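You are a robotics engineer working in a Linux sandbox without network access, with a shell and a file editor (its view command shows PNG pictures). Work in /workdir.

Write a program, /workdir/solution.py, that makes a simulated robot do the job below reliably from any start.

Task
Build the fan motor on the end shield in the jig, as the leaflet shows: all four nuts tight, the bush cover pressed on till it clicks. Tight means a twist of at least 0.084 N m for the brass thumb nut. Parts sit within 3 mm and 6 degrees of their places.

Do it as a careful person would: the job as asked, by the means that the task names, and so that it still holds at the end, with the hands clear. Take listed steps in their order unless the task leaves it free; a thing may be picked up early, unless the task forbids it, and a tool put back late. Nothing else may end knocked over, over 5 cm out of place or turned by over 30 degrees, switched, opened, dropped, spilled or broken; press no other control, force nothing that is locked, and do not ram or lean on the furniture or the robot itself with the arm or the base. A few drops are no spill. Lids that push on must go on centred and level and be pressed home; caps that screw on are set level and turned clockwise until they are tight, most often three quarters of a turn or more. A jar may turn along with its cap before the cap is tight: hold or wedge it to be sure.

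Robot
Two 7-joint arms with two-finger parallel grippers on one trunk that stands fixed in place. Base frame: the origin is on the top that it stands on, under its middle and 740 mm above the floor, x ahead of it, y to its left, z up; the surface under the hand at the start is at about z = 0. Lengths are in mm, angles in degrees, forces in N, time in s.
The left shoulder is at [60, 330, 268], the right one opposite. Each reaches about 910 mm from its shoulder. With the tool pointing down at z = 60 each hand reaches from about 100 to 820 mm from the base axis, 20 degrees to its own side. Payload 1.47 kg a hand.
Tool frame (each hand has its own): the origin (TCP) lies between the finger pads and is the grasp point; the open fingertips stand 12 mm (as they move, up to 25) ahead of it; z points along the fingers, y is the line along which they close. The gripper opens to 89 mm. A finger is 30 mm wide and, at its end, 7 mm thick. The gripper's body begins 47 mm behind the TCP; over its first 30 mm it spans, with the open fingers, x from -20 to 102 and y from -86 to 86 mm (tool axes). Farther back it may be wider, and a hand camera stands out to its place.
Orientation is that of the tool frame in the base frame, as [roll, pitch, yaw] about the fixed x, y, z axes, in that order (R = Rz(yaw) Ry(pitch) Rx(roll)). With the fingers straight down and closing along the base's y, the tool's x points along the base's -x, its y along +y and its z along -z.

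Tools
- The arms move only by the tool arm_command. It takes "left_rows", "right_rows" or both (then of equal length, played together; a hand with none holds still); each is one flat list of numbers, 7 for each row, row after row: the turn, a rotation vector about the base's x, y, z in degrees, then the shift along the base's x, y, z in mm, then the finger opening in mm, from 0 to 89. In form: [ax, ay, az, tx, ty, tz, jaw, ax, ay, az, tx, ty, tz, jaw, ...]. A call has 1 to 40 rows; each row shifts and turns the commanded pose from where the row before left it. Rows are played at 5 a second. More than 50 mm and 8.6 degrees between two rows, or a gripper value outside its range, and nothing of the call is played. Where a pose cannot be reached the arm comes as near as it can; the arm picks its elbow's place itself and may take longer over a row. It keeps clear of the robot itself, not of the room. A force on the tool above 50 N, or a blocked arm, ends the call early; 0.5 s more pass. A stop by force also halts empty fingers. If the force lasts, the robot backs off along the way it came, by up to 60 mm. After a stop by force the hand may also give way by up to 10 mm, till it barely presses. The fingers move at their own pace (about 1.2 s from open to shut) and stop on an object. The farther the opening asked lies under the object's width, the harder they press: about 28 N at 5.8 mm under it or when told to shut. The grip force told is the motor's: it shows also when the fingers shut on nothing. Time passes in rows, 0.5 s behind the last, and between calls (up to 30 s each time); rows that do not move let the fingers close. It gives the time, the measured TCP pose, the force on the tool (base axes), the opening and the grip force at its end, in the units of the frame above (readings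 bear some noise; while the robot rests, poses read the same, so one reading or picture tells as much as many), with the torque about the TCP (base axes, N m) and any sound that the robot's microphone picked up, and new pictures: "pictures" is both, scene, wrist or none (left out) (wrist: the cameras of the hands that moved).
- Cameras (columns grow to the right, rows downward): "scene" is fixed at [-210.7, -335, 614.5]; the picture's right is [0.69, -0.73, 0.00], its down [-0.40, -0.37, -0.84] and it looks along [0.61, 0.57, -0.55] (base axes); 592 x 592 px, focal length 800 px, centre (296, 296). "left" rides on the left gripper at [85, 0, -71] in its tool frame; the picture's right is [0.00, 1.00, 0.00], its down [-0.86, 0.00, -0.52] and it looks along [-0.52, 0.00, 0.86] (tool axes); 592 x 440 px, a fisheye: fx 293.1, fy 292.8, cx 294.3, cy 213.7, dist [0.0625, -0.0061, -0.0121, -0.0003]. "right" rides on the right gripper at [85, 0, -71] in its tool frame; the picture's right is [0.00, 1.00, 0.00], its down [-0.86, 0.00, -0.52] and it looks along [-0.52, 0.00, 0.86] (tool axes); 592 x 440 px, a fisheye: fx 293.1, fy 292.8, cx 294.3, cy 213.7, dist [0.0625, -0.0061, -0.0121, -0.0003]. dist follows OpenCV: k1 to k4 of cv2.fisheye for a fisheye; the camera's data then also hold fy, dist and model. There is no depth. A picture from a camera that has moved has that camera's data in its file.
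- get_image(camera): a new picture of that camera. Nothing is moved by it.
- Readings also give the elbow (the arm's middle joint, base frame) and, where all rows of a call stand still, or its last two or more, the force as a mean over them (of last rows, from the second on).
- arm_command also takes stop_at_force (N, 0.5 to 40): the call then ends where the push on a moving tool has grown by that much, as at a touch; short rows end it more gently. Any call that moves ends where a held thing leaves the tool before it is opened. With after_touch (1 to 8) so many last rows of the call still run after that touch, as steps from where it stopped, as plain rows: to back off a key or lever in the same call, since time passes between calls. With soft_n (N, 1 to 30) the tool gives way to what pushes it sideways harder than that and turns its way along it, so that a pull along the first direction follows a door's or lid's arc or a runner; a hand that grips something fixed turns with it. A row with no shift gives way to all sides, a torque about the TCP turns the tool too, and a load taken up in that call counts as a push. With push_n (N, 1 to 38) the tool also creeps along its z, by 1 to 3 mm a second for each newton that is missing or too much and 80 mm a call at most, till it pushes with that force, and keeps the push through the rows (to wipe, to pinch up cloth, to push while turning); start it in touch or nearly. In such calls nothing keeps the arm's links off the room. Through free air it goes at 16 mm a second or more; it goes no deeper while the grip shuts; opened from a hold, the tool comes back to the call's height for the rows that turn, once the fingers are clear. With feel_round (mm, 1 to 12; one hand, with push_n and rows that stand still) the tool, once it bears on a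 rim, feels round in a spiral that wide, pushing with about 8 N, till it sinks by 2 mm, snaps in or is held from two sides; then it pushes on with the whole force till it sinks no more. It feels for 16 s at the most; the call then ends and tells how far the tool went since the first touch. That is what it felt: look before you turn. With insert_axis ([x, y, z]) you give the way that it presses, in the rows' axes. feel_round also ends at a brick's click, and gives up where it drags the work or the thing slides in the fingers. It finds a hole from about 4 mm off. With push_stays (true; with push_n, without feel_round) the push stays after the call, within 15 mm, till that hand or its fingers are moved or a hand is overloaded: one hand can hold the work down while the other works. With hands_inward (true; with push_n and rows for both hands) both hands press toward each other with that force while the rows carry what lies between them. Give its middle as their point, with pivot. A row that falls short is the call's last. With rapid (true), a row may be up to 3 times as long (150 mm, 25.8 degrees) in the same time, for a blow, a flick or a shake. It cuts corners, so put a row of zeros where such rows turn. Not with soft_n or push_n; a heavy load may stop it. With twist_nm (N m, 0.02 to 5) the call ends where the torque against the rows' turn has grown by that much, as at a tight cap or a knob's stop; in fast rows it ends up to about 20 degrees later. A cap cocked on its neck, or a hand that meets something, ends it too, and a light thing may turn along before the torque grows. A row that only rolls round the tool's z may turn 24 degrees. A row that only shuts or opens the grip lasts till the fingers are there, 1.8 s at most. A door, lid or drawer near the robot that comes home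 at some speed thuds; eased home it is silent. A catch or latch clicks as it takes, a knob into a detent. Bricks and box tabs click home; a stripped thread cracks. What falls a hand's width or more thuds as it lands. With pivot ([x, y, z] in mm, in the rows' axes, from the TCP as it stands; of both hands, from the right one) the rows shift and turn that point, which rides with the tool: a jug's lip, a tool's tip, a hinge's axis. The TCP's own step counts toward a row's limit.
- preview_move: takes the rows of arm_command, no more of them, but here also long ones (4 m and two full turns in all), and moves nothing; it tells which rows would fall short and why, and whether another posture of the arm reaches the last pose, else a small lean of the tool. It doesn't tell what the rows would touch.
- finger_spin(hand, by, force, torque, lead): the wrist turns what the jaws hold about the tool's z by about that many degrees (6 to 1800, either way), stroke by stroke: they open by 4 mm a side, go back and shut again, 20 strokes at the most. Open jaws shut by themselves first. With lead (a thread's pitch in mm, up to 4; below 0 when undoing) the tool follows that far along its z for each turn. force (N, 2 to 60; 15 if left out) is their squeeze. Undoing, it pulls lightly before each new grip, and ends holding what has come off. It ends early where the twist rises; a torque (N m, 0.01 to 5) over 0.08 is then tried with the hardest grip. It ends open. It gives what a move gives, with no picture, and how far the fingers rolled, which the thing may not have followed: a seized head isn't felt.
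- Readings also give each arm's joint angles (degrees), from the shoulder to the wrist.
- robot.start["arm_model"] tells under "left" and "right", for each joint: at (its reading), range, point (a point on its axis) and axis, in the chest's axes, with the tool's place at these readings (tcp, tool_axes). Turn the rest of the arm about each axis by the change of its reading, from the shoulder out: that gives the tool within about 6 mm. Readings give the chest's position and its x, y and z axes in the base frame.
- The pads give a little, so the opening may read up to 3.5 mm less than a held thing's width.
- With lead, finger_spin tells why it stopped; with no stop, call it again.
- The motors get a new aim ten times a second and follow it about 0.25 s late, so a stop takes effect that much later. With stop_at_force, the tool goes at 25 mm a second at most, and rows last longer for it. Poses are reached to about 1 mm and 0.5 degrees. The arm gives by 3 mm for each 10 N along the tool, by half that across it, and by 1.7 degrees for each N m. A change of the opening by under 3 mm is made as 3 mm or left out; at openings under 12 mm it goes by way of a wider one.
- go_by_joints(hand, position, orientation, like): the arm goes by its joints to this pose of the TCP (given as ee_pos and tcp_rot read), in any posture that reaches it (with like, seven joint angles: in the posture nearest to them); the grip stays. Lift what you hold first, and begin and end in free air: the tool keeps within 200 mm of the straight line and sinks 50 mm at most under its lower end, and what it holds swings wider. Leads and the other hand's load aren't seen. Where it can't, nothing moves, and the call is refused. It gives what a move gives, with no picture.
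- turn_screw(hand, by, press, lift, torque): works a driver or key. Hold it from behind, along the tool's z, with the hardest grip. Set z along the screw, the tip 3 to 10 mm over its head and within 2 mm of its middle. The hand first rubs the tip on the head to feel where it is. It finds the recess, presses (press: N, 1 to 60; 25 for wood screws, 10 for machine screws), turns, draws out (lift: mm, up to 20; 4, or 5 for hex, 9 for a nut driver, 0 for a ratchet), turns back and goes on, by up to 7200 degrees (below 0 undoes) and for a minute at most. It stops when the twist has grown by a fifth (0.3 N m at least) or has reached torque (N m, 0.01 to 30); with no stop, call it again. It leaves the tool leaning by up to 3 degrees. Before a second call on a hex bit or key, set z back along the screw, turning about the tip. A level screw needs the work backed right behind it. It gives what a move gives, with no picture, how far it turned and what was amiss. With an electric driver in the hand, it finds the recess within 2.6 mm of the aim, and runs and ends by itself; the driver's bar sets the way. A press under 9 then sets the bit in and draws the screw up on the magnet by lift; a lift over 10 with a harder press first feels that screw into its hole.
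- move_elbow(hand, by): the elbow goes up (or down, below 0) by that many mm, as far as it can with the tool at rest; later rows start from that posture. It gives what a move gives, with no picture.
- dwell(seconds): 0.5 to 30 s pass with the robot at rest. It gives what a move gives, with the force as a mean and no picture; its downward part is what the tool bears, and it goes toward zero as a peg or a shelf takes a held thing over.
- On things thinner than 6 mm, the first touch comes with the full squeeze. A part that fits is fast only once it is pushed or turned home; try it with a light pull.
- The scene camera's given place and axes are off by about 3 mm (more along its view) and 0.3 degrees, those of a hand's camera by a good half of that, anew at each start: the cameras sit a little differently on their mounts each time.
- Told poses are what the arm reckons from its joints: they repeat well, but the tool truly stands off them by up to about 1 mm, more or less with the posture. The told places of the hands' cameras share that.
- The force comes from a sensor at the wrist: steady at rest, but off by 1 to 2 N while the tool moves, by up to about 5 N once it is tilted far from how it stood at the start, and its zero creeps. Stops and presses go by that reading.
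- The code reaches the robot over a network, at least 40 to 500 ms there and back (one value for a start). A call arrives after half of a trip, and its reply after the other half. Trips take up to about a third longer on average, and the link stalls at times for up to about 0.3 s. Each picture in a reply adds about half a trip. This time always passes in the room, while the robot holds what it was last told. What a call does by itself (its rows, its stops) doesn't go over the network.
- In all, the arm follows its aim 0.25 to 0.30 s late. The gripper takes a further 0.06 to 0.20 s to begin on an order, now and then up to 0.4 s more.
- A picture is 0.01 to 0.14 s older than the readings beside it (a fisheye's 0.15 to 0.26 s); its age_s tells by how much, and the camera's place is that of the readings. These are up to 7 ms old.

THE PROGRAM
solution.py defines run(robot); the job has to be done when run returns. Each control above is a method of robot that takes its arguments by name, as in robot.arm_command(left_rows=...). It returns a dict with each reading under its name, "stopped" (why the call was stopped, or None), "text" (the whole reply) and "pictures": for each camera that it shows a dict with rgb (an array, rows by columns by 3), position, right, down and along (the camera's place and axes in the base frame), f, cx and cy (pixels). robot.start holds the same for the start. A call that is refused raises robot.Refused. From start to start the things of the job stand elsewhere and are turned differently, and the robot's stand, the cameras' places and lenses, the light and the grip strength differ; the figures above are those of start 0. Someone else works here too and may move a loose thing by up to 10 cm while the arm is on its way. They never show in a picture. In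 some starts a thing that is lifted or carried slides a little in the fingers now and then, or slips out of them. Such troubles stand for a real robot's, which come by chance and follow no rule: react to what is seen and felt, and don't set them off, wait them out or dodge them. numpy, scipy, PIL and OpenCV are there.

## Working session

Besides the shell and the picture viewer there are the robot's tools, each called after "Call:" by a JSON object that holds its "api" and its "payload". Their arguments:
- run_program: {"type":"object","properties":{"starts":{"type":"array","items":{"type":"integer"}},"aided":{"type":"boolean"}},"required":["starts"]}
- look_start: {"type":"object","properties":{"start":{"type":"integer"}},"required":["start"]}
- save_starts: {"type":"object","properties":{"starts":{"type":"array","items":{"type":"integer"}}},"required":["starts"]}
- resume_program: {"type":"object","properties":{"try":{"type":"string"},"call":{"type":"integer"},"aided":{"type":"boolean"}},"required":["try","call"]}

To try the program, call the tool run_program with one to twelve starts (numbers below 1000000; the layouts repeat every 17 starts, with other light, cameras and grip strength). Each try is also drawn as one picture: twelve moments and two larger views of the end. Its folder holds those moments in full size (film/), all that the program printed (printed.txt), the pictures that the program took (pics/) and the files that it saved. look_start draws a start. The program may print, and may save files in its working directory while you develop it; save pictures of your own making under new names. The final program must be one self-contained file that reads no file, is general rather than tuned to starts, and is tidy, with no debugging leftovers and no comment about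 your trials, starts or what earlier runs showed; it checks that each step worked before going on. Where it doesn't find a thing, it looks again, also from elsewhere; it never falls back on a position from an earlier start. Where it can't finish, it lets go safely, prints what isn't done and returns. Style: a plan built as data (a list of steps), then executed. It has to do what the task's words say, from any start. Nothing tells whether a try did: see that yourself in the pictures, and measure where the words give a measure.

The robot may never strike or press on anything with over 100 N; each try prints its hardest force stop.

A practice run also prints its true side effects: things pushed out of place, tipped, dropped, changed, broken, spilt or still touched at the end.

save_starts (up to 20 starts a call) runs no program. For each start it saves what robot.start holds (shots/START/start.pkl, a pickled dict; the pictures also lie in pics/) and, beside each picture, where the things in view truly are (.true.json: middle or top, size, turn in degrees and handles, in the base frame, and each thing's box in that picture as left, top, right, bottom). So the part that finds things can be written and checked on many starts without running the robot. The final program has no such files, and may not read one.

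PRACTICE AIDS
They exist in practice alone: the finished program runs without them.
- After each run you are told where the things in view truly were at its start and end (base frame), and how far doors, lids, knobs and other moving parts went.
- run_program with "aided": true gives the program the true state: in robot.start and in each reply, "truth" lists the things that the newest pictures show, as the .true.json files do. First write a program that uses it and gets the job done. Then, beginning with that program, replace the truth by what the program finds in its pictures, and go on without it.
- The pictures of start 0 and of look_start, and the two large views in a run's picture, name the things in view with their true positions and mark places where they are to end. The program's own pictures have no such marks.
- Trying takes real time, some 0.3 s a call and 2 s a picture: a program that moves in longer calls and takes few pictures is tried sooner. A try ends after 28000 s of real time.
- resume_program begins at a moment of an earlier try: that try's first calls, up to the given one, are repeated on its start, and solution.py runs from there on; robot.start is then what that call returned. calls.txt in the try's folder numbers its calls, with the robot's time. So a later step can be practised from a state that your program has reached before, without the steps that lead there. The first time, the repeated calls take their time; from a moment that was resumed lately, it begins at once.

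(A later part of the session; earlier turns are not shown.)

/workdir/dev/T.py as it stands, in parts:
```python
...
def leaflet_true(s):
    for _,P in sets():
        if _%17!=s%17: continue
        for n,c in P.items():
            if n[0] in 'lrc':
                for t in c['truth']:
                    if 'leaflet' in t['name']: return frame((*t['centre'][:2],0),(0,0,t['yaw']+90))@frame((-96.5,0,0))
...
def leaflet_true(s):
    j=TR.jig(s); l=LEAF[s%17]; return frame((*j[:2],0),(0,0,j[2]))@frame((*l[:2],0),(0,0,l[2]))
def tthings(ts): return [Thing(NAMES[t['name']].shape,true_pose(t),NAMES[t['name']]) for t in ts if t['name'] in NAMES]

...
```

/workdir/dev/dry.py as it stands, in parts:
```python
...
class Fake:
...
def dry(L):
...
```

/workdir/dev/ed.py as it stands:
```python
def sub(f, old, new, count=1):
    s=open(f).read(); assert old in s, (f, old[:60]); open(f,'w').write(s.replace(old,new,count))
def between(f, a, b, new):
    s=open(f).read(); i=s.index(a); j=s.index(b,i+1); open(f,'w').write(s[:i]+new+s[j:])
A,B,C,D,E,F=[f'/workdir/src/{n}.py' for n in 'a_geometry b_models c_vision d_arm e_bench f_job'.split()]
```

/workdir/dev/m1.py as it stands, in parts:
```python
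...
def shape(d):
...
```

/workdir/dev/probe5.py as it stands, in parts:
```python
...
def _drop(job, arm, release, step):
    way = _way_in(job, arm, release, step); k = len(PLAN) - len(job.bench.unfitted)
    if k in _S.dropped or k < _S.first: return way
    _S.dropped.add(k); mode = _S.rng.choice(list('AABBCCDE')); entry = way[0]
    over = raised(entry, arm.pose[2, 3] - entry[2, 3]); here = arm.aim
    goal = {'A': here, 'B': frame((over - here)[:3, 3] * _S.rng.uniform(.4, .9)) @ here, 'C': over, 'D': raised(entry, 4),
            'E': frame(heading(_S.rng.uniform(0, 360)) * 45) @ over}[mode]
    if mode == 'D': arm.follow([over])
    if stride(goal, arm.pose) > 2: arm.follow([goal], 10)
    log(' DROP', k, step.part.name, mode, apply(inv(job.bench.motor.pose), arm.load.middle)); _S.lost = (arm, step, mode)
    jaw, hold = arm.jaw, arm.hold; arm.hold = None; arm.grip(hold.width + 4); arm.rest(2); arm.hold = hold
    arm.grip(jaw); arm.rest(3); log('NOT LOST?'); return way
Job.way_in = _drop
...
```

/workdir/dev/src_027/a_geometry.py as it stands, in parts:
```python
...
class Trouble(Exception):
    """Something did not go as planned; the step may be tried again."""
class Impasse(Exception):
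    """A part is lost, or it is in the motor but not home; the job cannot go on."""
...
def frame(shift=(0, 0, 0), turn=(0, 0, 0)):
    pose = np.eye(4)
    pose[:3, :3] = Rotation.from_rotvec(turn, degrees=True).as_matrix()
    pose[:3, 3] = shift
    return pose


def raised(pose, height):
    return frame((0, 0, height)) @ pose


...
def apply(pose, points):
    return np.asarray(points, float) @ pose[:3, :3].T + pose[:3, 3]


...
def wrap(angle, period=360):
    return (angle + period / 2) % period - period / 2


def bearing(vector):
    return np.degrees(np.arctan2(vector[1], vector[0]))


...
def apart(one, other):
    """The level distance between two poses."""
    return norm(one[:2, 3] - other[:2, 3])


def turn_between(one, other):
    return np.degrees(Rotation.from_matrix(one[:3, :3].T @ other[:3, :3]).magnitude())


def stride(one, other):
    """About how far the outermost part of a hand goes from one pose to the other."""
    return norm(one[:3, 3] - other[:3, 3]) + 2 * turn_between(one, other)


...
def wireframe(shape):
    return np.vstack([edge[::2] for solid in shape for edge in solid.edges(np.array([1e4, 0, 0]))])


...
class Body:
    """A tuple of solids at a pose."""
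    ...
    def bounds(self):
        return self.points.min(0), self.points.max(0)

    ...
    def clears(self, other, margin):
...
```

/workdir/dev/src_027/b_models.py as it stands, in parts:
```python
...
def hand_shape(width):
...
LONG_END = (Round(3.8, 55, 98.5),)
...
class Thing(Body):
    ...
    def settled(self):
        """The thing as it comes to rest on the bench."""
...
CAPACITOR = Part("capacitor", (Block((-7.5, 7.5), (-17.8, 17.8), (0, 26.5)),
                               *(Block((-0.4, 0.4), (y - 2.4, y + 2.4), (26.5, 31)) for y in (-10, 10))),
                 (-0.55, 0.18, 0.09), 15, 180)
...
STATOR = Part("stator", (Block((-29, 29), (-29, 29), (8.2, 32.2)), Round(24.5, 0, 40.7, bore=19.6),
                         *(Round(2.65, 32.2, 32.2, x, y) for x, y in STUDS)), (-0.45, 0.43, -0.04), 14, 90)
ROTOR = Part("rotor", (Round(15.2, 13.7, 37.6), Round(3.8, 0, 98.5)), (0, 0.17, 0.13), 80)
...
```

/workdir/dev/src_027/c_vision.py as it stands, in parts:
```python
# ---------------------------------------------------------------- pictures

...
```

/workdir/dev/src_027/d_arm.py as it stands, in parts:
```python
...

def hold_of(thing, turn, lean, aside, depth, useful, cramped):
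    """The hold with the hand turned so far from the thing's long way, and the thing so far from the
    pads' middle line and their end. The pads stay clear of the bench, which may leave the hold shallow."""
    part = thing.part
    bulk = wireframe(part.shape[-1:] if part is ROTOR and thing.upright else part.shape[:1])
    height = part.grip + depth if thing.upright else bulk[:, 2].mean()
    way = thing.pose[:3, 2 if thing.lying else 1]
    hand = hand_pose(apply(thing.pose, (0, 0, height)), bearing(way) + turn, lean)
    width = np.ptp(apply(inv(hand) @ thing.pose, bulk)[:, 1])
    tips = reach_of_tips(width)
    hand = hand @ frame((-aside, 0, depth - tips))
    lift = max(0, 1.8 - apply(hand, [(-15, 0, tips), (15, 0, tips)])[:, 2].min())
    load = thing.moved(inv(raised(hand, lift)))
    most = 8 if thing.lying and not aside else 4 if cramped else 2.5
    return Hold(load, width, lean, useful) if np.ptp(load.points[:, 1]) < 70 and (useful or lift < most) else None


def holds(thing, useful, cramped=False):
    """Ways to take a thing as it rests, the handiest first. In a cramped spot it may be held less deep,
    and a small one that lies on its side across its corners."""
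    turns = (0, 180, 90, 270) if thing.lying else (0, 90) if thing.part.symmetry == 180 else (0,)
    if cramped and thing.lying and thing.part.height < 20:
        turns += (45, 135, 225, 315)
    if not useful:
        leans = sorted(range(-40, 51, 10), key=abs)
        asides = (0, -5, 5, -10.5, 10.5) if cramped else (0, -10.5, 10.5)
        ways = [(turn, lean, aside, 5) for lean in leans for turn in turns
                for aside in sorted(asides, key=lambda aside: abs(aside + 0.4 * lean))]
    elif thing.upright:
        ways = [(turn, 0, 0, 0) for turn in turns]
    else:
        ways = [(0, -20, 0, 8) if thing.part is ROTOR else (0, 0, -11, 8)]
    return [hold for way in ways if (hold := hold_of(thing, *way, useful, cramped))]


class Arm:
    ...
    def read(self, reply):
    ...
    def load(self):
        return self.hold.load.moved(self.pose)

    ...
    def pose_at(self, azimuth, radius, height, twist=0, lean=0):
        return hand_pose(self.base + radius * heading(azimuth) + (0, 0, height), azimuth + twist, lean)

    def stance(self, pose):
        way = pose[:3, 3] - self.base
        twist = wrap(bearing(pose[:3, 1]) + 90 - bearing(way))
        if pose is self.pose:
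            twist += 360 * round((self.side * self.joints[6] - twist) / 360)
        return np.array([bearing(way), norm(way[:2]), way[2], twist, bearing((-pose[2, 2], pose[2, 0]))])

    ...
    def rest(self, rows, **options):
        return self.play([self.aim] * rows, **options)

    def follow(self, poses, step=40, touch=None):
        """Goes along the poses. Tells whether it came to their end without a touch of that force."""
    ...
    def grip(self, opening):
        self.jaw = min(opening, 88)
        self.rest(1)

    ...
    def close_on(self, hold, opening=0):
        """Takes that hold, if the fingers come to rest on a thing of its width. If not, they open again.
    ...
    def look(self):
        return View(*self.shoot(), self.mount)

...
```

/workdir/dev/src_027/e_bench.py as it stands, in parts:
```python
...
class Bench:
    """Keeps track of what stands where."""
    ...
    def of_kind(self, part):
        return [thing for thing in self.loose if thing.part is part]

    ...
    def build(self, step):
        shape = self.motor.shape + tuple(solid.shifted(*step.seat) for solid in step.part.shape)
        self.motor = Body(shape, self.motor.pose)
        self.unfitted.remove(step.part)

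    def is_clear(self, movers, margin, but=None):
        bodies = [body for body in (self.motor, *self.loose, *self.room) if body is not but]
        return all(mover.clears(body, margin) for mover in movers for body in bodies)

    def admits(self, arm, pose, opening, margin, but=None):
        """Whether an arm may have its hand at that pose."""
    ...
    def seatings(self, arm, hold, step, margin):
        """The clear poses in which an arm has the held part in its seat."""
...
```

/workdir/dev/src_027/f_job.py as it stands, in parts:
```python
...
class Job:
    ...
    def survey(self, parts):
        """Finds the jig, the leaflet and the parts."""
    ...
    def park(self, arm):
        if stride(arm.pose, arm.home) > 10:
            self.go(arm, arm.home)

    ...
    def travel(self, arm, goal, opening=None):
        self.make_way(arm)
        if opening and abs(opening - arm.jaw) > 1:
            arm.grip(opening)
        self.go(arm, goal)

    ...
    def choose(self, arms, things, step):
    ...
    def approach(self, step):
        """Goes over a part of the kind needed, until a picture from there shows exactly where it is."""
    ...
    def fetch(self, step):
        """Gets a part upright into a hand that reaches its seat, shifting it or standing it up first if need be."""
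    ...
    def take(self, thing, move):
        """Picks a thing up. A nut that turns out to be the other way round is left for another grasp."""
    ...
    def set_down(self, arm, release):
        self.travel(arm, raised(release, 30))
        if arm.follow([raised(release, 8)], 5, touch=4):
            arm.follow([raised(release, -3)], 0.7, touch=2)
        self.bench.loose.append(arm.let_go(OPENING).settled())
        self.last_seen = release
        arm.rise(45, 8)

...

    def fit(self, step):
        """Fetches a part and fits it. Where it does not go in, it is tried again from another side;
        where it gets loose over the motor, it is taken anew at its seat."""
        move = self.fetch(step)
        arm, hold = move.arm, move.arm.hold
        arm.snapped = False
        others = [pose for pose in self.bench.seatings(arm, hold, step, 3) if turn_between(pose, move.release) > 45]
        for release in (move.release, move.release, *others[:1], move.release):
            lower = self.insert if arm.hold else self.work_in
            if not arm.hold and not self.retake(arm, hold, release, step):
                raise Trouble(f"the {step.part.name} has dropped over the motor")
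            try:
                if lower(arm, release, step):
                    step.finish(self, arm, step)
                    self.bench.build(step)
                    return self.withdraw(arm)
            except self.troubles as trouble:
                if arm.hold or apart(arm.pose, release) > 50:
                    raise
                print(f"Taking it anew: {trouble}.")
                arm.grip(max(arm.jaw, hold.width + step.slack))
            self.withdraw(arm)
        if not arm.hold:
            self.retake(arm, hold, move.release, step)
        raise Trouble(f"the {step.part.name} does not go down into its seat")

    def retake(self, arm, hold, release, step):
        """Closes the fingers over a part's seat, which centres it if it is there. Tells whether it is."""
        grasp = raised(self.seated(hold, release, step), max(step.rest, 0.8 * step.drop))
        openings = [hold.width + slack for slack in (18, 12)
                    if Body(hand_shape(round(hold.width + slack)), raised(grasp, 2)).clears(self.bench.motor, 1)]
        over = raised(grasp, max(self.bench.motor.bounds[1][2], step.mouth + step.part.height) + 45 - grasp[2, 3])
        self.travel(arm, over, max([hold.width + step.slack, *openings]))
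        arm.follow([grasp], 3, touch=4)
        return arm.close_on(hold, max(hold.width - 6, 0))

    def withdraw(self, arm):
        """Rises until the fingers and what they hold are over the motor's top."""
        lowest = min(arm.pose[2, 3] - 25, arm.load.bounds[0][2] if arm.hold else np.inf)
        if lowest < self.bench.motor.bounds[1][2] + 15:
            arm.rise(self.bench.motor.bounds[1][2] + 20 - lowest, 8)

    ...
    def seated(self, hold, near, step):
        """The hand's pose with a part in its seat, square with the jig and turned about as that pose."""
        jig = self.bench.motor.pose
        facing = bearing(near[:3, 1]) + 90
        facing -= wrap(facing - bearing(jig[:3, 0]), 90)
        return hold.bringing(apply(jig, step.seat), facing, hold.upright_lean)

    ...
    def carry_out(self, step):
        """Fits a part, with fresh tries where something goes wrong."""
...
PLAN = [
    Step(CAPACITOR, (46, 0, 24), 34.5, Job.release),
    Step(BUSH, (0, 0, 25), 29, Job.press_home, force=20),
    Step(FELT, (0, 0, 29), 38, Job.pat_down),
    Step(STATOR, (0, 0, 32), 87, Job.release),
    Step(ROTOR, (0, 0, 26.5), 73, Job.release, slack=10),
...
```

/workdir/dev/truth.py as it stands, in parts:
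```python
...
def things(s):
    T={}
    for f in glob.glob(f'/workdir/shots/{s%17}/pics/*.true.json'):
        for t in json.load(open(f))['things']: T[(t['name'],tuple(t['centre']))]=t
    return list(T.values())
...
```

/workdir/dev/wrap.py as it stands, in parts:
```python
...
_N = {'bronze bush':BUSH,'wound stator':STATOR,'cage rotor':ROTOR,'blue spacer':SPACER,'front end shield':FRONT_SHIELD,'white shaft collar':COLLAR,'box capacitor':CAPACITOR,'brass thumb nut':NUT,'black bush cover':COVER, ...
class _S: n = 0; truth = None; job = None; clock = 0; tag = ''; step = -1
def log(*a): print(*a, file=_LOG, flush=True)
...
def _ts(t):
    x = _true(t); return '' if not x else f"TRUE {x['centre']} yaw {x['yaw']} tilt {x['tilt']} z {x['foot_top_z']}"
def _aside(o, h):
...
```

View /tmp/o.png

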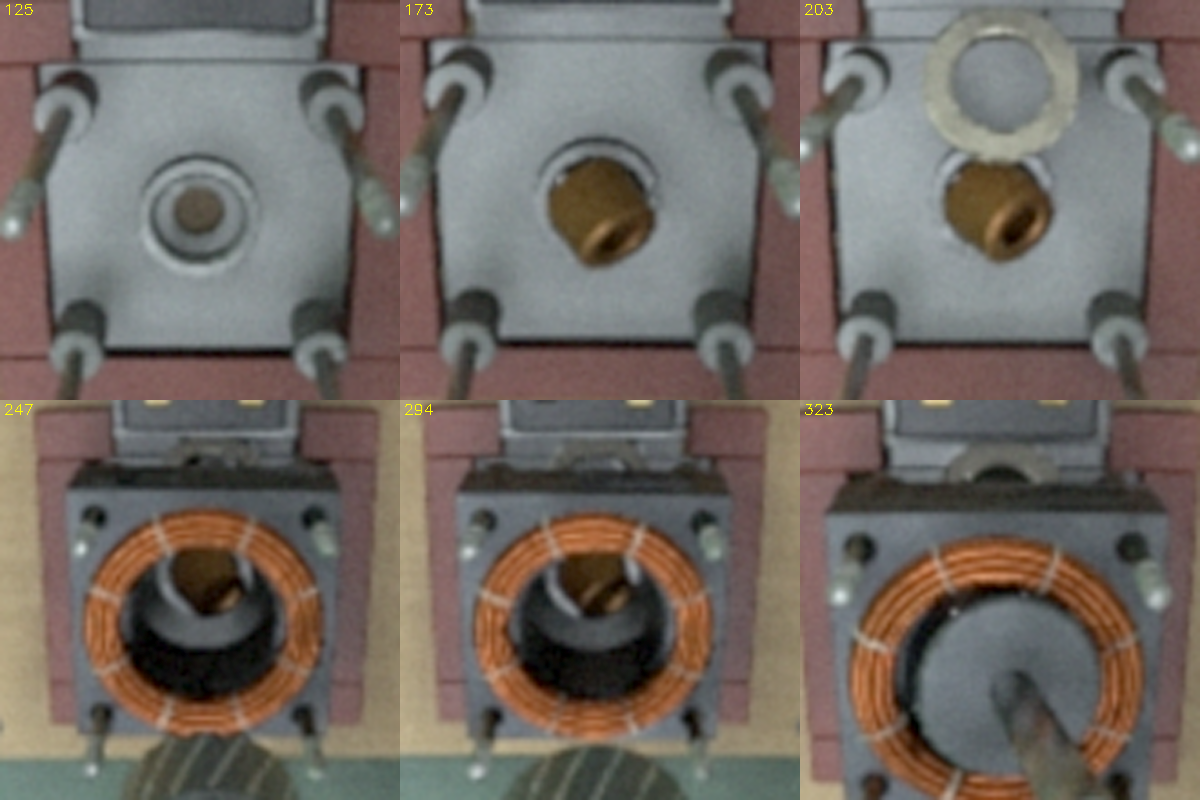

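```bash
cd /workdir; ls -ld --time-style=full-iso runs/027_*/film.png | awk '{print $7,$9}' | sort; python3 - <<'E'
import cv2,glob,numpy as np,json,os
ims=[]
for n in (245,259,267,280,288,307):
    f=f'/workdir/runs/027_start512/pics/{n}_left.png'
    im=cv2.resize(cv2.imread(f),(444,330),interpolation=cv2.INTER_AREA); j=json.load(open(f[:-4]+'.json'))
    cv2.putText(im,str(n)+' '+str([round(x) for x in j['position']]),(3,14),0,.45,(0,255,255),1); ims.append(im)
cv2.imwrite('/tmp/o.png',np.vstack([np.hstack(ims[:3]),np.hstack(ims[3:])]))
E
sed -n '205,274p' runs/027_start512/calls.txt | awk '{printf "%s:%s%s ", $1,$2,substr($4,1,1)}'; echo; cat dev/dry.py | head -70
```

```text
00:00:00.000000000 runs/027_start347/film.png
00:00:00.000000000 runs/027_start351/film.png
00:00:00.000000000 runs/027_start353/film.png
00:00:00.000000000 runs/027_start355/film.png
00:00:00.000000000 runs/027_start356/film.png
00:00:00.000000000 runs/027_start510/film.png
00:00:00.000000000 runs/027_start511/film.png
00:00:00.000000000 runs/027_start512/film.png
00:00:00.000000000 runs/027_start513/film.png
00:00:00.000000000 runs/027_start519/film.png
00:00:00.000000000 runs/027_start520/film.png
205:341.1p 206:341.3p 207:342.6a 208:342.7p 209:344.7g 210:346.3g 211:347.2a 212:348.3a 213:351.7p 214:352.6a 215:356.7a 216:358.2a 217:359.5a 218:361.8a 219:361.9p 220:364.0a 221:364.2p 222:366.0g 223:368.2g 224:369.4a 225:370.5a 226:371.5p 227:373.2a 228:373.4p 229:374.5a 230:376.6g 231:378.3g 232:379.4a 233:382.6p 234:383.5a 235:387.6a 236:388.9a 237:390.2a 238:392.2a 239:394.3a 240:394.5p 241:396.2g 242:398.4g 243:399.5a 244:400.6a 245:401.6p 246:401.7p 247:403.4a 248:403.6p 249:404.8a 250:406.9g 251:409.0g 252:410.1a 253:413.9p 254:414.8a 255:418.1a 256:419.6a 257:420.9a 258:423.0a 259:423.2p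 260:425.1g 261:426.3g 262:428.8a 263:432.3a 264:433.4a 265:435.3a 266:435.6p 267:435.7p 268:435.9p 269:437.4g 270:438.4a 271:443.7p 272:445.2g 273:446.7g 274:448.1g 
import sys; exec(open('/workdir/dev/T.py').read())
import kin; _m=pickle.load(open('/workdir/shots/0/start.pkl','rb'))['arm_model']; KIN={h:kin.Kin(_m[h]) for h in ('left','right')}
class Fake:
    Refused=OSError
    def __init__(s):
        s.P={'left':hand_pose((321,260,340),-15),'right':hand_pose((321,-260,340),15)}; s.w={'left':88,'right':88}; s.n=0; s.start=s.reply()
    def reply(s):
        o={'stopped':None,'text':''}
        for h,T in s.P.items():
            o[h+'_ee_pos']=T[:3,3]; o[h+'_tcp_rot']=Rotation.from_matrix(T[:3,:3]).as_euler('xyz',degrees=True); o[h+'_width']=s.w[h]; o[h+'_joint angles']=[0]*7; o[h+'_finger_force']=5; o[h+'_contact_force']=[0,0,0]; o[h+'_elbow']=np.array([60,330 if h=='left' else -330,500])
        return o
    def arm_command(s,left_rows=None,right_rows=None,**k):
        h='left' if left_rows else 'right'; R=np.reshape(left_rows or right_rows,(-1,7)); assert len(R)<=40
        for r in R:
            assert norm(r[:3])<8.6 and norm(r[3:6])<50
            T=s.P[h].copy(); T[:3,:3]=frame(turn=r[:3])[:3,:3]@T[:3,:3]; T[:3,3]+=r[3:6]; s.P[h]=T; s.n+=1
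        s.w[h]=max(R[-1,6],s.held); return s.reply()
    held=0; hops=0; worst=(0,); lim=np.zeros(7); j6=(180,0); gap=(99,)
    def go_by_joints(s,hand,position,orientation,like):
        T=frame(position,Rotation.from_euler('xyz',orientation,degrees=True).as_rotvec(degrees=True)); arm=s.job.arms[hand=='right']
        q0,q1=np.array(arm.posture(s.P[hand])),np.array(like); K=KIN[hand]; M=K.fk(q1)[0]
        if stride(M,T)>8: print('IK off',round(stride(M,T)),arm.stance(T).round(),q1.round())
        a,b=arm.stance(s.P[hand].copy()),arm.stance(T); A0=K.fk(q0)[0]
        for u in (.25,.5,.75):
            Q=K.fk(q0+(q1-q0)*u)[0]; N=arm.pose_at(*(a+(b-a)*u)); d=max(norm(apply(Q,p)-apply(N,p)) for p in [(0,0,25),(110,0,-80)])
            s.worst=max(s.worst,(round(d),a.round().tolist(),b.round().tolist()))
            for m in (0,3,6):
                if not s.job.bench.admits(arm,Q,arm.width,m) or arm.hold and not s.job.bench.is_clear([arm.hold.load.moved(Q)],m): s.gap=min(s.gap,(m,a.round().tolist(),b.round().tolist())); break
        s.lim=np.maximum(s.lim,abs(q1)); s.j6=min(s.j6[0],q1[5]),max(s.j6[1],q1[5]); s.hops+=1; s.P[hand]=T; return s.reply()
    def preview_move(s,**k): return {'text':'ok'}
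def dry(L):
    r=Fake(); job=r.job=Job(r); j=TR.jig(L); J=frame((*j[:2],0),(0,0,j[2]))
    b=job.bench=Bench(job.arms,J,leaflet_true(L),[s.part for s in PLAN])
    b.loose+=[t for t in tthings(TR.things(L)) if not t.on_post]
    b.loose=[t.settled() if not t.on_post else t for t in b.loose]
    if b.missing(): print('missing',[p.name for p in b.missing()])
    for a in job.arms:
        a.home=next(p for p in [a.pose_at(az*a.side,260,340) for az in range(60,-46,-15)] if b.admits(a,p,88,40)); job.park(a)
    out=[f'L{L} homes %d %d'%tuple(a.stance(a.home)[0] for a in job.arms)]
    Arm.look=lambda s:None; b.inspect=lambda v,t:t; job.check_load=lambda a:None
    global hollowness
    hollowness=lambda v,n: FLIP and n.lying
    take=job.take
    def tk(t,m):
        r.held=m.hold.width; ok=take(t,m); g=m.arm.stance(m.grasp); e=m.arm.stance(m.release)
        if ok and (V or not(m.hold.useful and (t.upright or t.part is NUT))): out.append(f"{t.part.name[:5]} {m.arm.name[0]} {'use' if m.hold.useful else 'SHIFT'} {g.round().astype(int).tolist()}>{e.round().astype(int).tolist()}")
        return ok
    job.take=tk
    t0=time.process_time()
    for st in PLAN:
        try:
            if not any(t.part is st.part for t in b.loose): raise Trouble('none')
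            m=job.fetch(st); a=m.arm
            job.travel(a,b.lookout(m.release,a.hold)); a.follow([raised(m.release,a.pose[2,3]-m.release[2,3]),m.release]); a.let_go(st.slack); b.build(st); job.withdraw(a)
        except Trouble as e:
            out.append(f'!! {st.part.name}: {e}'); b.build(st)
            for a in job.arms: a.hold=None; r.P[a.name]=a.home; a.read(r.reply())
    print(('\n   ' if V else ' | ').join(out),'| cpu %.0f rows %d hops %d'%(time.process_time()-t0,r.n,r.hops),*(['\n     dev',r.worst,'gap',r.gap,'lim',r.lim.round(),np.round(r.j6)] if os.environ.get('K') else []),flush=True)
V=int(os.environ.get('V',0)); FLIP=bool(int(os.environ.get('FLIP',0)))
for L in map(int,sys.argv[1:]): dry(L)
```

View /tmp/o.png

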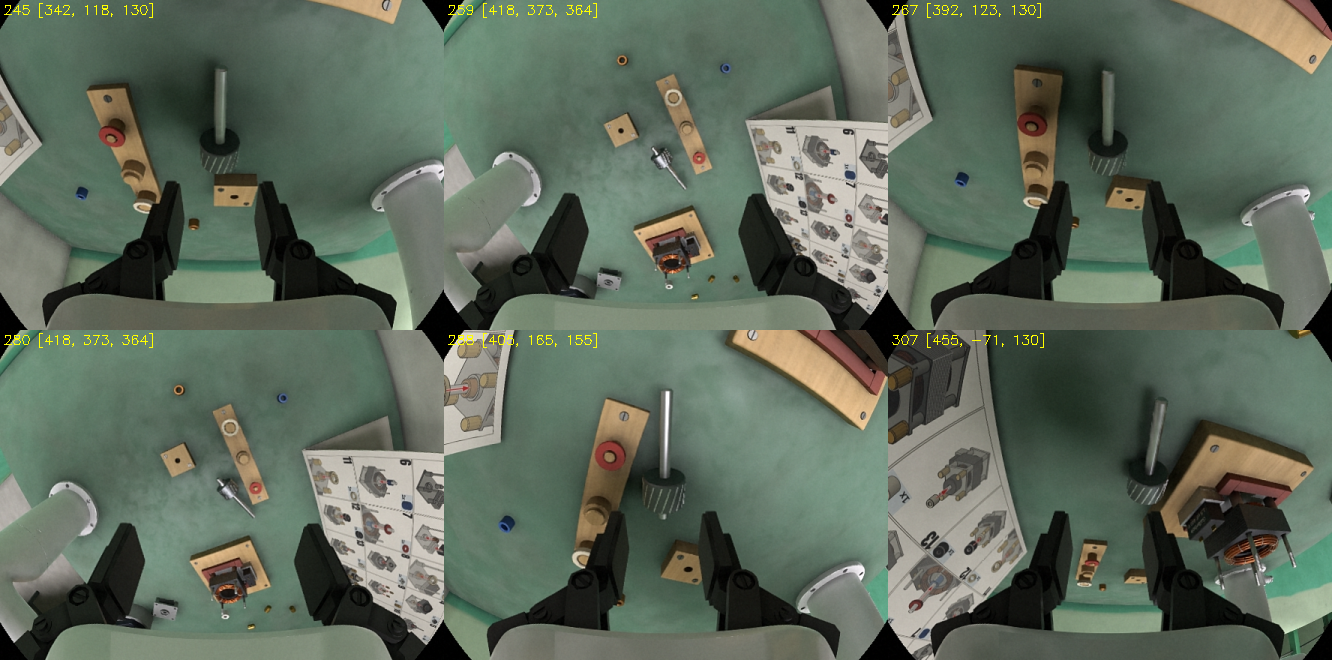

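```bash
cd /workdir; cat > /tmp/e2.py <<'E'
exec(open('/workdir/dev/ed.py').read())
sub(D,'''def hold_of(thing, turn, lean, aside, depth, useful, cramped):
    """The hold with the hand turned so far from the thing's long way, and the thing so far from the
    pads' middle line and their end. The pads stay clear of the bench, which may leave the hold shallow."""
    part = thing.part
    bulk = wireframe(part.shape[-1:] if part is ROTOR and thing.upright else part.shape[:1])
    height = part.grip + depth if''','''def hold_of(thing, piece, turn, lean, aside, depth, useful, cramped):
    """The hold on a piece of a thing, with the hand turned so far from its long way, and the piece so far from
    the pads' middle line and their end. The pads stay clear of the bench, which may leave the hold shallow."""
    bulk = wireframe(piece)
    height = thing.part.grip + depth if''')
sub(D,'''    and a small one that lies on its side across its corners."""
''','''    a small one that lies on its side across its corners, and a lying rotor by its shaft."""
''')
sub(D,'''    return [hold for way in ways if (hold := hold_of(thing, *way, useful, cramped))]
''','''    piece = LONG_END if thing.part is ROTOR and thing.upright else thing.shape[:1]
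    options = [(piece, *way) for way in ways]
    if thing.part is ROTOR and thing.lying and cramped and not useful:
        options += [(LONG_END, turn, lean, aside, depth) for turn, lean, aside, depth in ways if abs(lean) <= 30]
    return [hold for option in options if (hold := hold_of(thing, *option, useful, cramped))]
''')
between(F,'    def fit(self, step):','    def withdraw(self, arm):','''    def fit(self, step):
        """Fetches a part and fits it. Where it does not go in, it is tried again from another side. Where it
        gets loose over the motor, it is taken anew: to be worked in if it was on its way into its seat,
        or else to go back to the bench, as it may have toppled."""
        move = self.fetch(step)
        arm, hold = move.arm, move.arm.hold
        arm.snapped = False
        others = [pose for pose in self.bench.seatings(arm, hold, step, 3) if turn_between(pose, move.release) > 45]
        lower = self.insert
        for release in (move.release, move.release, *others[:1], move.release):
            try:
                if lower(arm, release, step):
                    step.finish(self, arm, step)
                    break
                self.withdraw(arm)
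            except self.troubles as trouble:
                if arm.hold or apart(arm.pose, release) > 50:
                    raise
                guided = step.sway or arm.pose[2, 3] - release[2, 3] < step.mouth - step.seat[2] + 3
                entered = guided and apart(arm.pose, release) < 9
                if not (self.retake(arm, hold, release, step) and (entered or self.has_let_go)):
                    raise
                print(f"Taking it anew: {trouble}.")
                lower = self.work_in
        else:
            raise Trouble(f"the {step.part.name} does not go down into its seat")
        self.bench.build(step)
        self.withdraw(arm)

    def retake(self, arm, hold, release, step):
        """Closes the fingers over a part's seat, which centres it if it is there. Tells whether it is."""
        arm.grip(max(arm.jaw, hold.width + step.slack))
        self.withdraw(arm)
        grasp = raised(self.seated(hold, release, step), max(step.rest, 0.8 * step.drop))
        openings = [hold.width + slack for slack in (18, 12)
                    if Body(hand_shape(round(hold.width + slack)), raised(grasp, 2)).clears(self.bench.motor, 1)]
        over = raised(grasp, max(self.bench.motor.bounds[1][2], step.mouth + step.part.height) + 45 - grasp[2, 3])
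        self.travel(arm, over, max([hold.width + step.slack, *openings]))
        arm.follow([grasp], 3, touch=4)
        return arm.close_on(hold, max(hold.width - 6, 0))

''')
E
python3 /tmp/e2.py; grep -n "def fit(self, step" -A32 src/f_job.py
```

```text
203:    def fit(self, step):
204-        """Fetches a part and fits it. Where it does not go in, it is tried again from another side. Where it
205-        gets loose over the motor, it is taken anew: to be worked in if it was on its way into its seat,
206-        or else to go back to the bench, as it may have toppled."""
207-        move = self.fetch(step)
208-        arm, hold = move.arm, move.arm.hold
209-        arm.snapped = False
210-        others = [pose for pose in self.bench.seatings(arm, hold, step, 3) if turn_between(pose, move.release) > 45]
211-        lower = self.insert
212-        for release in (move.release, move.release, *others[:1], move.release):
213-            try:
214-                if lower(arm, release, step):
215-                    step.finish(self, arm, step)
216-                    break
217-                self.withdraw(arm)
218-            except self.troubles as trouble:
219-                if arm.hold or apart(arm.pose, release) > 50:
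220-                    raise
221-                guided = step.sway or arm.pose[2, 3] - release[2, 3] < step.mouth - step.seat[2] + 3
222-                entered = guided and apart(arm.pose, release) < 9
223-                if not (self.retake(arm, hold, release, step) and (entered or self.has_let_go)):
224-                    raise
225-                print(f"Taking it anew: {trouble}.")
226-                lower = self.work_in
227-        else:
228-            raise Trouble(f"the {step.part.name} does not go down into its seat")
229-        self.bench.build(step)
230-        self.withdraw(arm)
231-
232-    def retake(self, arm, hold, release, step):
233-        """Closes the fingers over a part's seat, which centres it if it is there. Tells whether it is."""
234-        arm.grip(max(arm.jaw, hold.width + step.slack))
235-        self.withdraw(arm)
```

```bash
cd /workdir; cat > /tmp/e3.py <<'E'
exec(open('/workdir/dev/ed.py').read())
between(F,'''        for release in (move.release, move.release, *others[:1], move.release):''','''        else:
            raise Trouble(f"the {step.part.name} does not go down''','''        for release in (move.release, move.release, *others[:1], move.release):
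            lowered = False
            try:
                if lowered := lower(arm, release, step):
                    step.finish(self, arm, step)
                    break
                self.withdraw(arm)
            except self.troubles as trouble:
                if arm.hold or apart(arm.pose, release) > 50:
                    raise
                guided = lowered or step.sway or arm.pose[2, 3] - release[2, 3] < step.mouth - step.seat[2] + 3
                entered = guided and apart(arm.pose, release) < 9
                if not self.retake(arm, hold, release, step) or not entered:
                    raise
                print(f"Taking it anew: {trouble}.")
                lower = self.work_in
''')
E
python3 /tmp/e3.py; awk 'length>120' src/*.py; cat dev/build.sh; tail -25 dev/wrap.py | cut -c1-260
cat > dev/t_reach.py <<'E'
import sys; a=sys.argv[1:]; sys.argv=sys.argv[:1]; exec(open('/workdir/dev/dry.py').read())
def setup(L):
    r=Fake(); job=r.job=Job(r); j=TR.jig(L); J=frame((*j[:2],0),(0,0,j[2]))
    b=job.bench=Bench(job.arms,J,leaflet_true(L),[s.part for s in PLAN])
    b.loose+=[t.settled() for t in tthings(TR.things(L)) if not t.on_post and t.part not in (CAPACITOR,STATOR,ROTOR)]
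    for x in job.arms:
        x.home=next(p for p in [x.pose_at(az*x.side,260,340) for az in range(60,-46,-15)] if b.admits(x,p,88,40)); job.park(x)
    for s in PLAN[:4]: b.build(s)
    return job,b,J
def rot(mid,yaw): return Thing(ROTOR.shape,frame((*mid,15.2),(0,0,yaw))@frame(turn=(0,90,0))@frame((0,0,-49.25)),ROTOR)
def tr(job,b,t):
    b.loose.append(t); t0=time.process_time()
    try: _,m=job.choose(job.arms,[t],PLAN[4]); o=('use' if m.hold.useful else 'shaft' if m.hold.width<10 else 'body'),m.arm.name[0],m.hold.lean,m.arm.stance(m.grasp).round().tolist()
    except Trouble: o='NONE',
    b.loose.remove(t); return o,round(time.process_time()-t0,1)
job,b,J=setup(2); print(tr(job,b,rot((404,29),-79)),flush=True)
rng=np.random.default_rng(int(a[0])); T0=time.time()
while time.time()-T0<100:
    L=rng.integers(17); job,b,J=setup(L)
    while True:
        t=rot(apply(J,(*rng.uniform((-130,-150),(200,330)),0))[:2],rng.uniform(0,360))
        if b.is_clear([t],0.5) and not b.is_clear([t],12): break
    print(L,apply(inv(J),t.middle).round(),tr(job,b,t),flush=True)
E
cd dev; export OMP_NUM_THREADS=1; (timeout 200 python3 t_reach.py 1 > /tmp/r0 2>&1 & timeout 200 python3 t_reach.py 2 > /tmp/r1 2>&1; wait); head -1 /tmp/r0; cat /tmp/r0 /tmp/r1 | grep -o "'use'\|shaft\|body\|NONE" | sort | uniq -c; grep -h "NONE\|Error" /tmp/r0 /tmp/r1
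```

```text
#!/bin/bash
# build.sh [final | flags...]
cd /workdir; python3 - "$@" <<'PY'
import sys,glob
s='\n\n\n'.join(open(f).read().strip('\n') for f in sorted(glob.glob('src/*.py')))+'\n'
if sys.argv[1:]!=['final']:
    s+='\nAIDED_CHECK=NUT_TRUTH=False\n'+open('dev/wrap.py').read()
    for a in sys.argv[1:]: s+=(open(a).read() if a.endswith('.py') else a)+'\n'
compile(s,'solution.py','exec'); open('solution.py','w').write(s); print(len(s.split('\n')),'lines')
PY
_trace(View, 'fit', after=_vf)
def _after(r, job, step):
    if AIDED_CHECK and _S.truth is not None:
        arm = max(job.arms, key=lambda a: stride(a.pose, a.home)); _S.tag = 'after'; arm.look()
        log(' AFTER', step.part.name, apply(job.bench.motor.pose, step.seat), _ts(Thing(step.part.shape, job.bench.motor.pose @ frame(step.seat), step.part)))
_trace(Job, 'fit', after=_after)
def _err(name):
    f = getattr(Job, name)
    def g(*a):
        try: return f(*a)
        except BaseException as e: log(' TROUBLE', name, e); raise
    setattr(Job, name, g)
_err('fit'); _err('recover'); _err('survey')
_soe = hollowness
def hollowness(view, nut):
    r = _soe(view, nut); x = _true(nut)
    t = None if not x else x['tilt'] > 90 if nut.upright else bool(heading(x['yaw']) @ nut.pose[:3, 2] > 0)
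    log(' OPEN_END %.2f' % r, 'true', t); _save(kind='nut', n=_S.n, pose=nut.pose, said=r, true=t)
    return r
_run = run
def run(robot):
    try: _run(_Proxy(robot))
    except BaseException:
        log(_tb.format_exc()); print(_tb.format_exc()[-300:])
    log(f'END t {_S.clock:.0f} real {_tm.time()-_T0:.0f}')
(('shaft', 'l', 0, [-43.0, 479.0, 35.0, -36.0, 0.0]), 0.7)
    144 'use'
     36 NONE
    244 body
     80 shaft
6 [-81. 313.  15.] (('NONE',), 0.3)
3 [182.  18.  15.] (('NONE',), 0.8)
6 [-129.  -72.   15.] (('NONE',), 0.4)
12 [-21. -90.  15.] (('NONE',), 0.7)
7 [187.  39.  15.] (('NONE',), 0.6)
3 [194.  -5.  15.] (('NONE',), 0.6)
4 [ 95. 168.  15.] (('NONE',), 0.5)
3 [ 87. 194.  15.] (('NONE',), 0.5)
11 [ 85. 233.  15.] (('NONE',), 0.5)
15 [ 25. 299.  15.] (('NONE',), 0.6)
0 [ 96. 211.  15.] (('NONE',), 0.4)
0 [ 190. -115.   15.] (('NONE',), 0.6)
8 [193. 110.  15.] (('NONE',), 0.9)
1 [185.  66.  15.] (('NONE',), 0.8)
10 [191. 134.  15.] (('NONE',), 0.8)
14 [181. -33.  15.] (('NONE',), 1.0)
2 [191. -21.  15.] (('NONE',), 0.7)
9 [170. -20.  15.] (('NONE',), 0.8)
16 [-50. 103.  15.] (('NONE',), 0.5)
14 [178.  20.  15.] (('NONE',), 1.0)
13 [199. 120.  15.] (('NONE',), 0.7)
5 [148. 182.  15.] (('NONE',), 0.4)
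6 [175.  63.  15.] (('NONE',), 0.9)
6 [-72.  37.  15.] (('NONE',), 0.4)
7 [-23. 269.  15.] (('NONE',), 0.4)
13 [149. 188.  15.] (('NONE',), 0.5)
14 [-38. -87.  15.] (('NONE',), 0.5)
6 [ 86. 100.  15.] (('NONE',), 0.6)
10 [ 34. -86.  15.] (('NONE',), 0.7)
11 [-71. -40.  15.] (('NONE',), 0.7)
12 [-10. -85.  15.] (('NONE',), 0.7)
14 [184.  51.  15.] (('NONE',), 0.9)
6 [-42.  93.  15.] (('NONE',), 0.5)
1 [197. 135.  15.] (('NONE',), 0.9)
0 [199. 126.  15.] (('NONE',), 0.8)
3 [-33. 229.  15.] (('NONE',), 0.3)
```

```bash
cd /workdir; cat > dev/probe6.py <<'E'
_S.drops = {}; _S.first = 99
_way_in = Job.way_in
def _drop(job, arm, release, step):
    way = _way_in(job, arm, release, step); k = PLAN.index(step)
    if _S.drops.get(k, 0) >= 2 or k < _S.first: return way
    _S.drops[k] = _S.drops.get(k, 0) + 1; mode = _S.rng.choice(list('ABCCDDF')); entry = way[0]
    over = raised(entry, arm.pose[2, 3] - entry[2, 3]); here = arm.aim
    goal = {'A': here, 'B': frame((over - here)[:3, 3] * _S.rng.uniform(.4, .9)) @ here, 'C': over, 'D': raised(entry, 15), 'F': raised(entry, 45)}[mode]
    if mode in 'DF': arm.follow([over])
    if stride(goal, arm.pose) > 2: arm.follow([goal], 10)
    log(' DROP', k, step.part.name, mode, apply(inv(job.bench.motor.pose), arm.load.middle))
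    jaw, hold = arm.jaw, arm.hold; arm.hold = None; arm.grip(hold.width + 4); arm.rest(2); arm.hold = hold
    arm.grip(jaw); arm.rest(3); log('NOT LOST?'); return way
Job.way_in = _drop
_retake = Job.retake
def _where(job, arm, part, tag):
    _S.tag = 'jig'; arm.look()
    for x in _S.truth:
        p = apply(inv(job.bench.motor.pose), x['centre'])
        if _N.get(x['name']) is part and norm(p[:2]) < 110: log(' ' + tag, part.name, p, 'tilt', x['tilt'], 'z', x['foot_top_z'])
def _rt(job, arm, hold, release, step):
    r = _retake(job, arm, hold, release, step); log(' RETAKE', r, arm.width)
    _where(job, arm, step.part, 'LIES')
    if not r: raise Impasse('probe: lost')
    return r
Job.retake = _rt
_holds = holds
def holds(thing, useful, cramped=False):
    if _S.shaft and thing.part is ROTOR and thing.lying and not _S.planning: return [h for h in _holds(thing, useful, cramped) if h.width < 10]
    return _holds(thing, useful, cramped)
_S.shaft = _S.planning = False
_handy = Bench.is_handy
def _h(*a):
    _S.planning = True
    try: return _handy(*a)
    finally: _S.planning = False
Bench.is_handy = _h
def _run(robot):
    _S.rng = np.random.default_rng(int(abs(robot.start['pictures']['scene']['rgb'].astype(int).sum())))
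    job = Job(robot); job.survey([s.part for s in PLAN]); b = job.bench
    try:
        if any(t.lying for t in b.of_kind(ROTOR)):
            _S.shaft = True
            for _ in range(3):
                thing, move = job.approach(PLAN[4]); job.take(thing, move); job.set_down(move.arm, move.release)
            _S.shaft = False; job.approach(PLAN[4])
        else:
            natural = abs(wrap(bearing(b.motor.pose[:3, 0]), 90)) > 30 and abs(b.motor.pose[1, 3] - 186) < 8
            _S.first = 99 if natural else 1
            for step in PLAN[:3] if natural else PLAN[1:3]:
                job.carry_out(step); _where(job, max(job.arms, key=lambda a: stride(a.pose, a.home)), step.part, 'DONE')
    except (Impasse, *job.troubles) as e: print('Stopped', e); log('STOPPED', e)
_wrapped = run
def run(robot):
    _wrapped(robot)
    raise SystemError('end of probe')
E
dev/build.sh dev/probe6.py
```

```text
1779 lines
```

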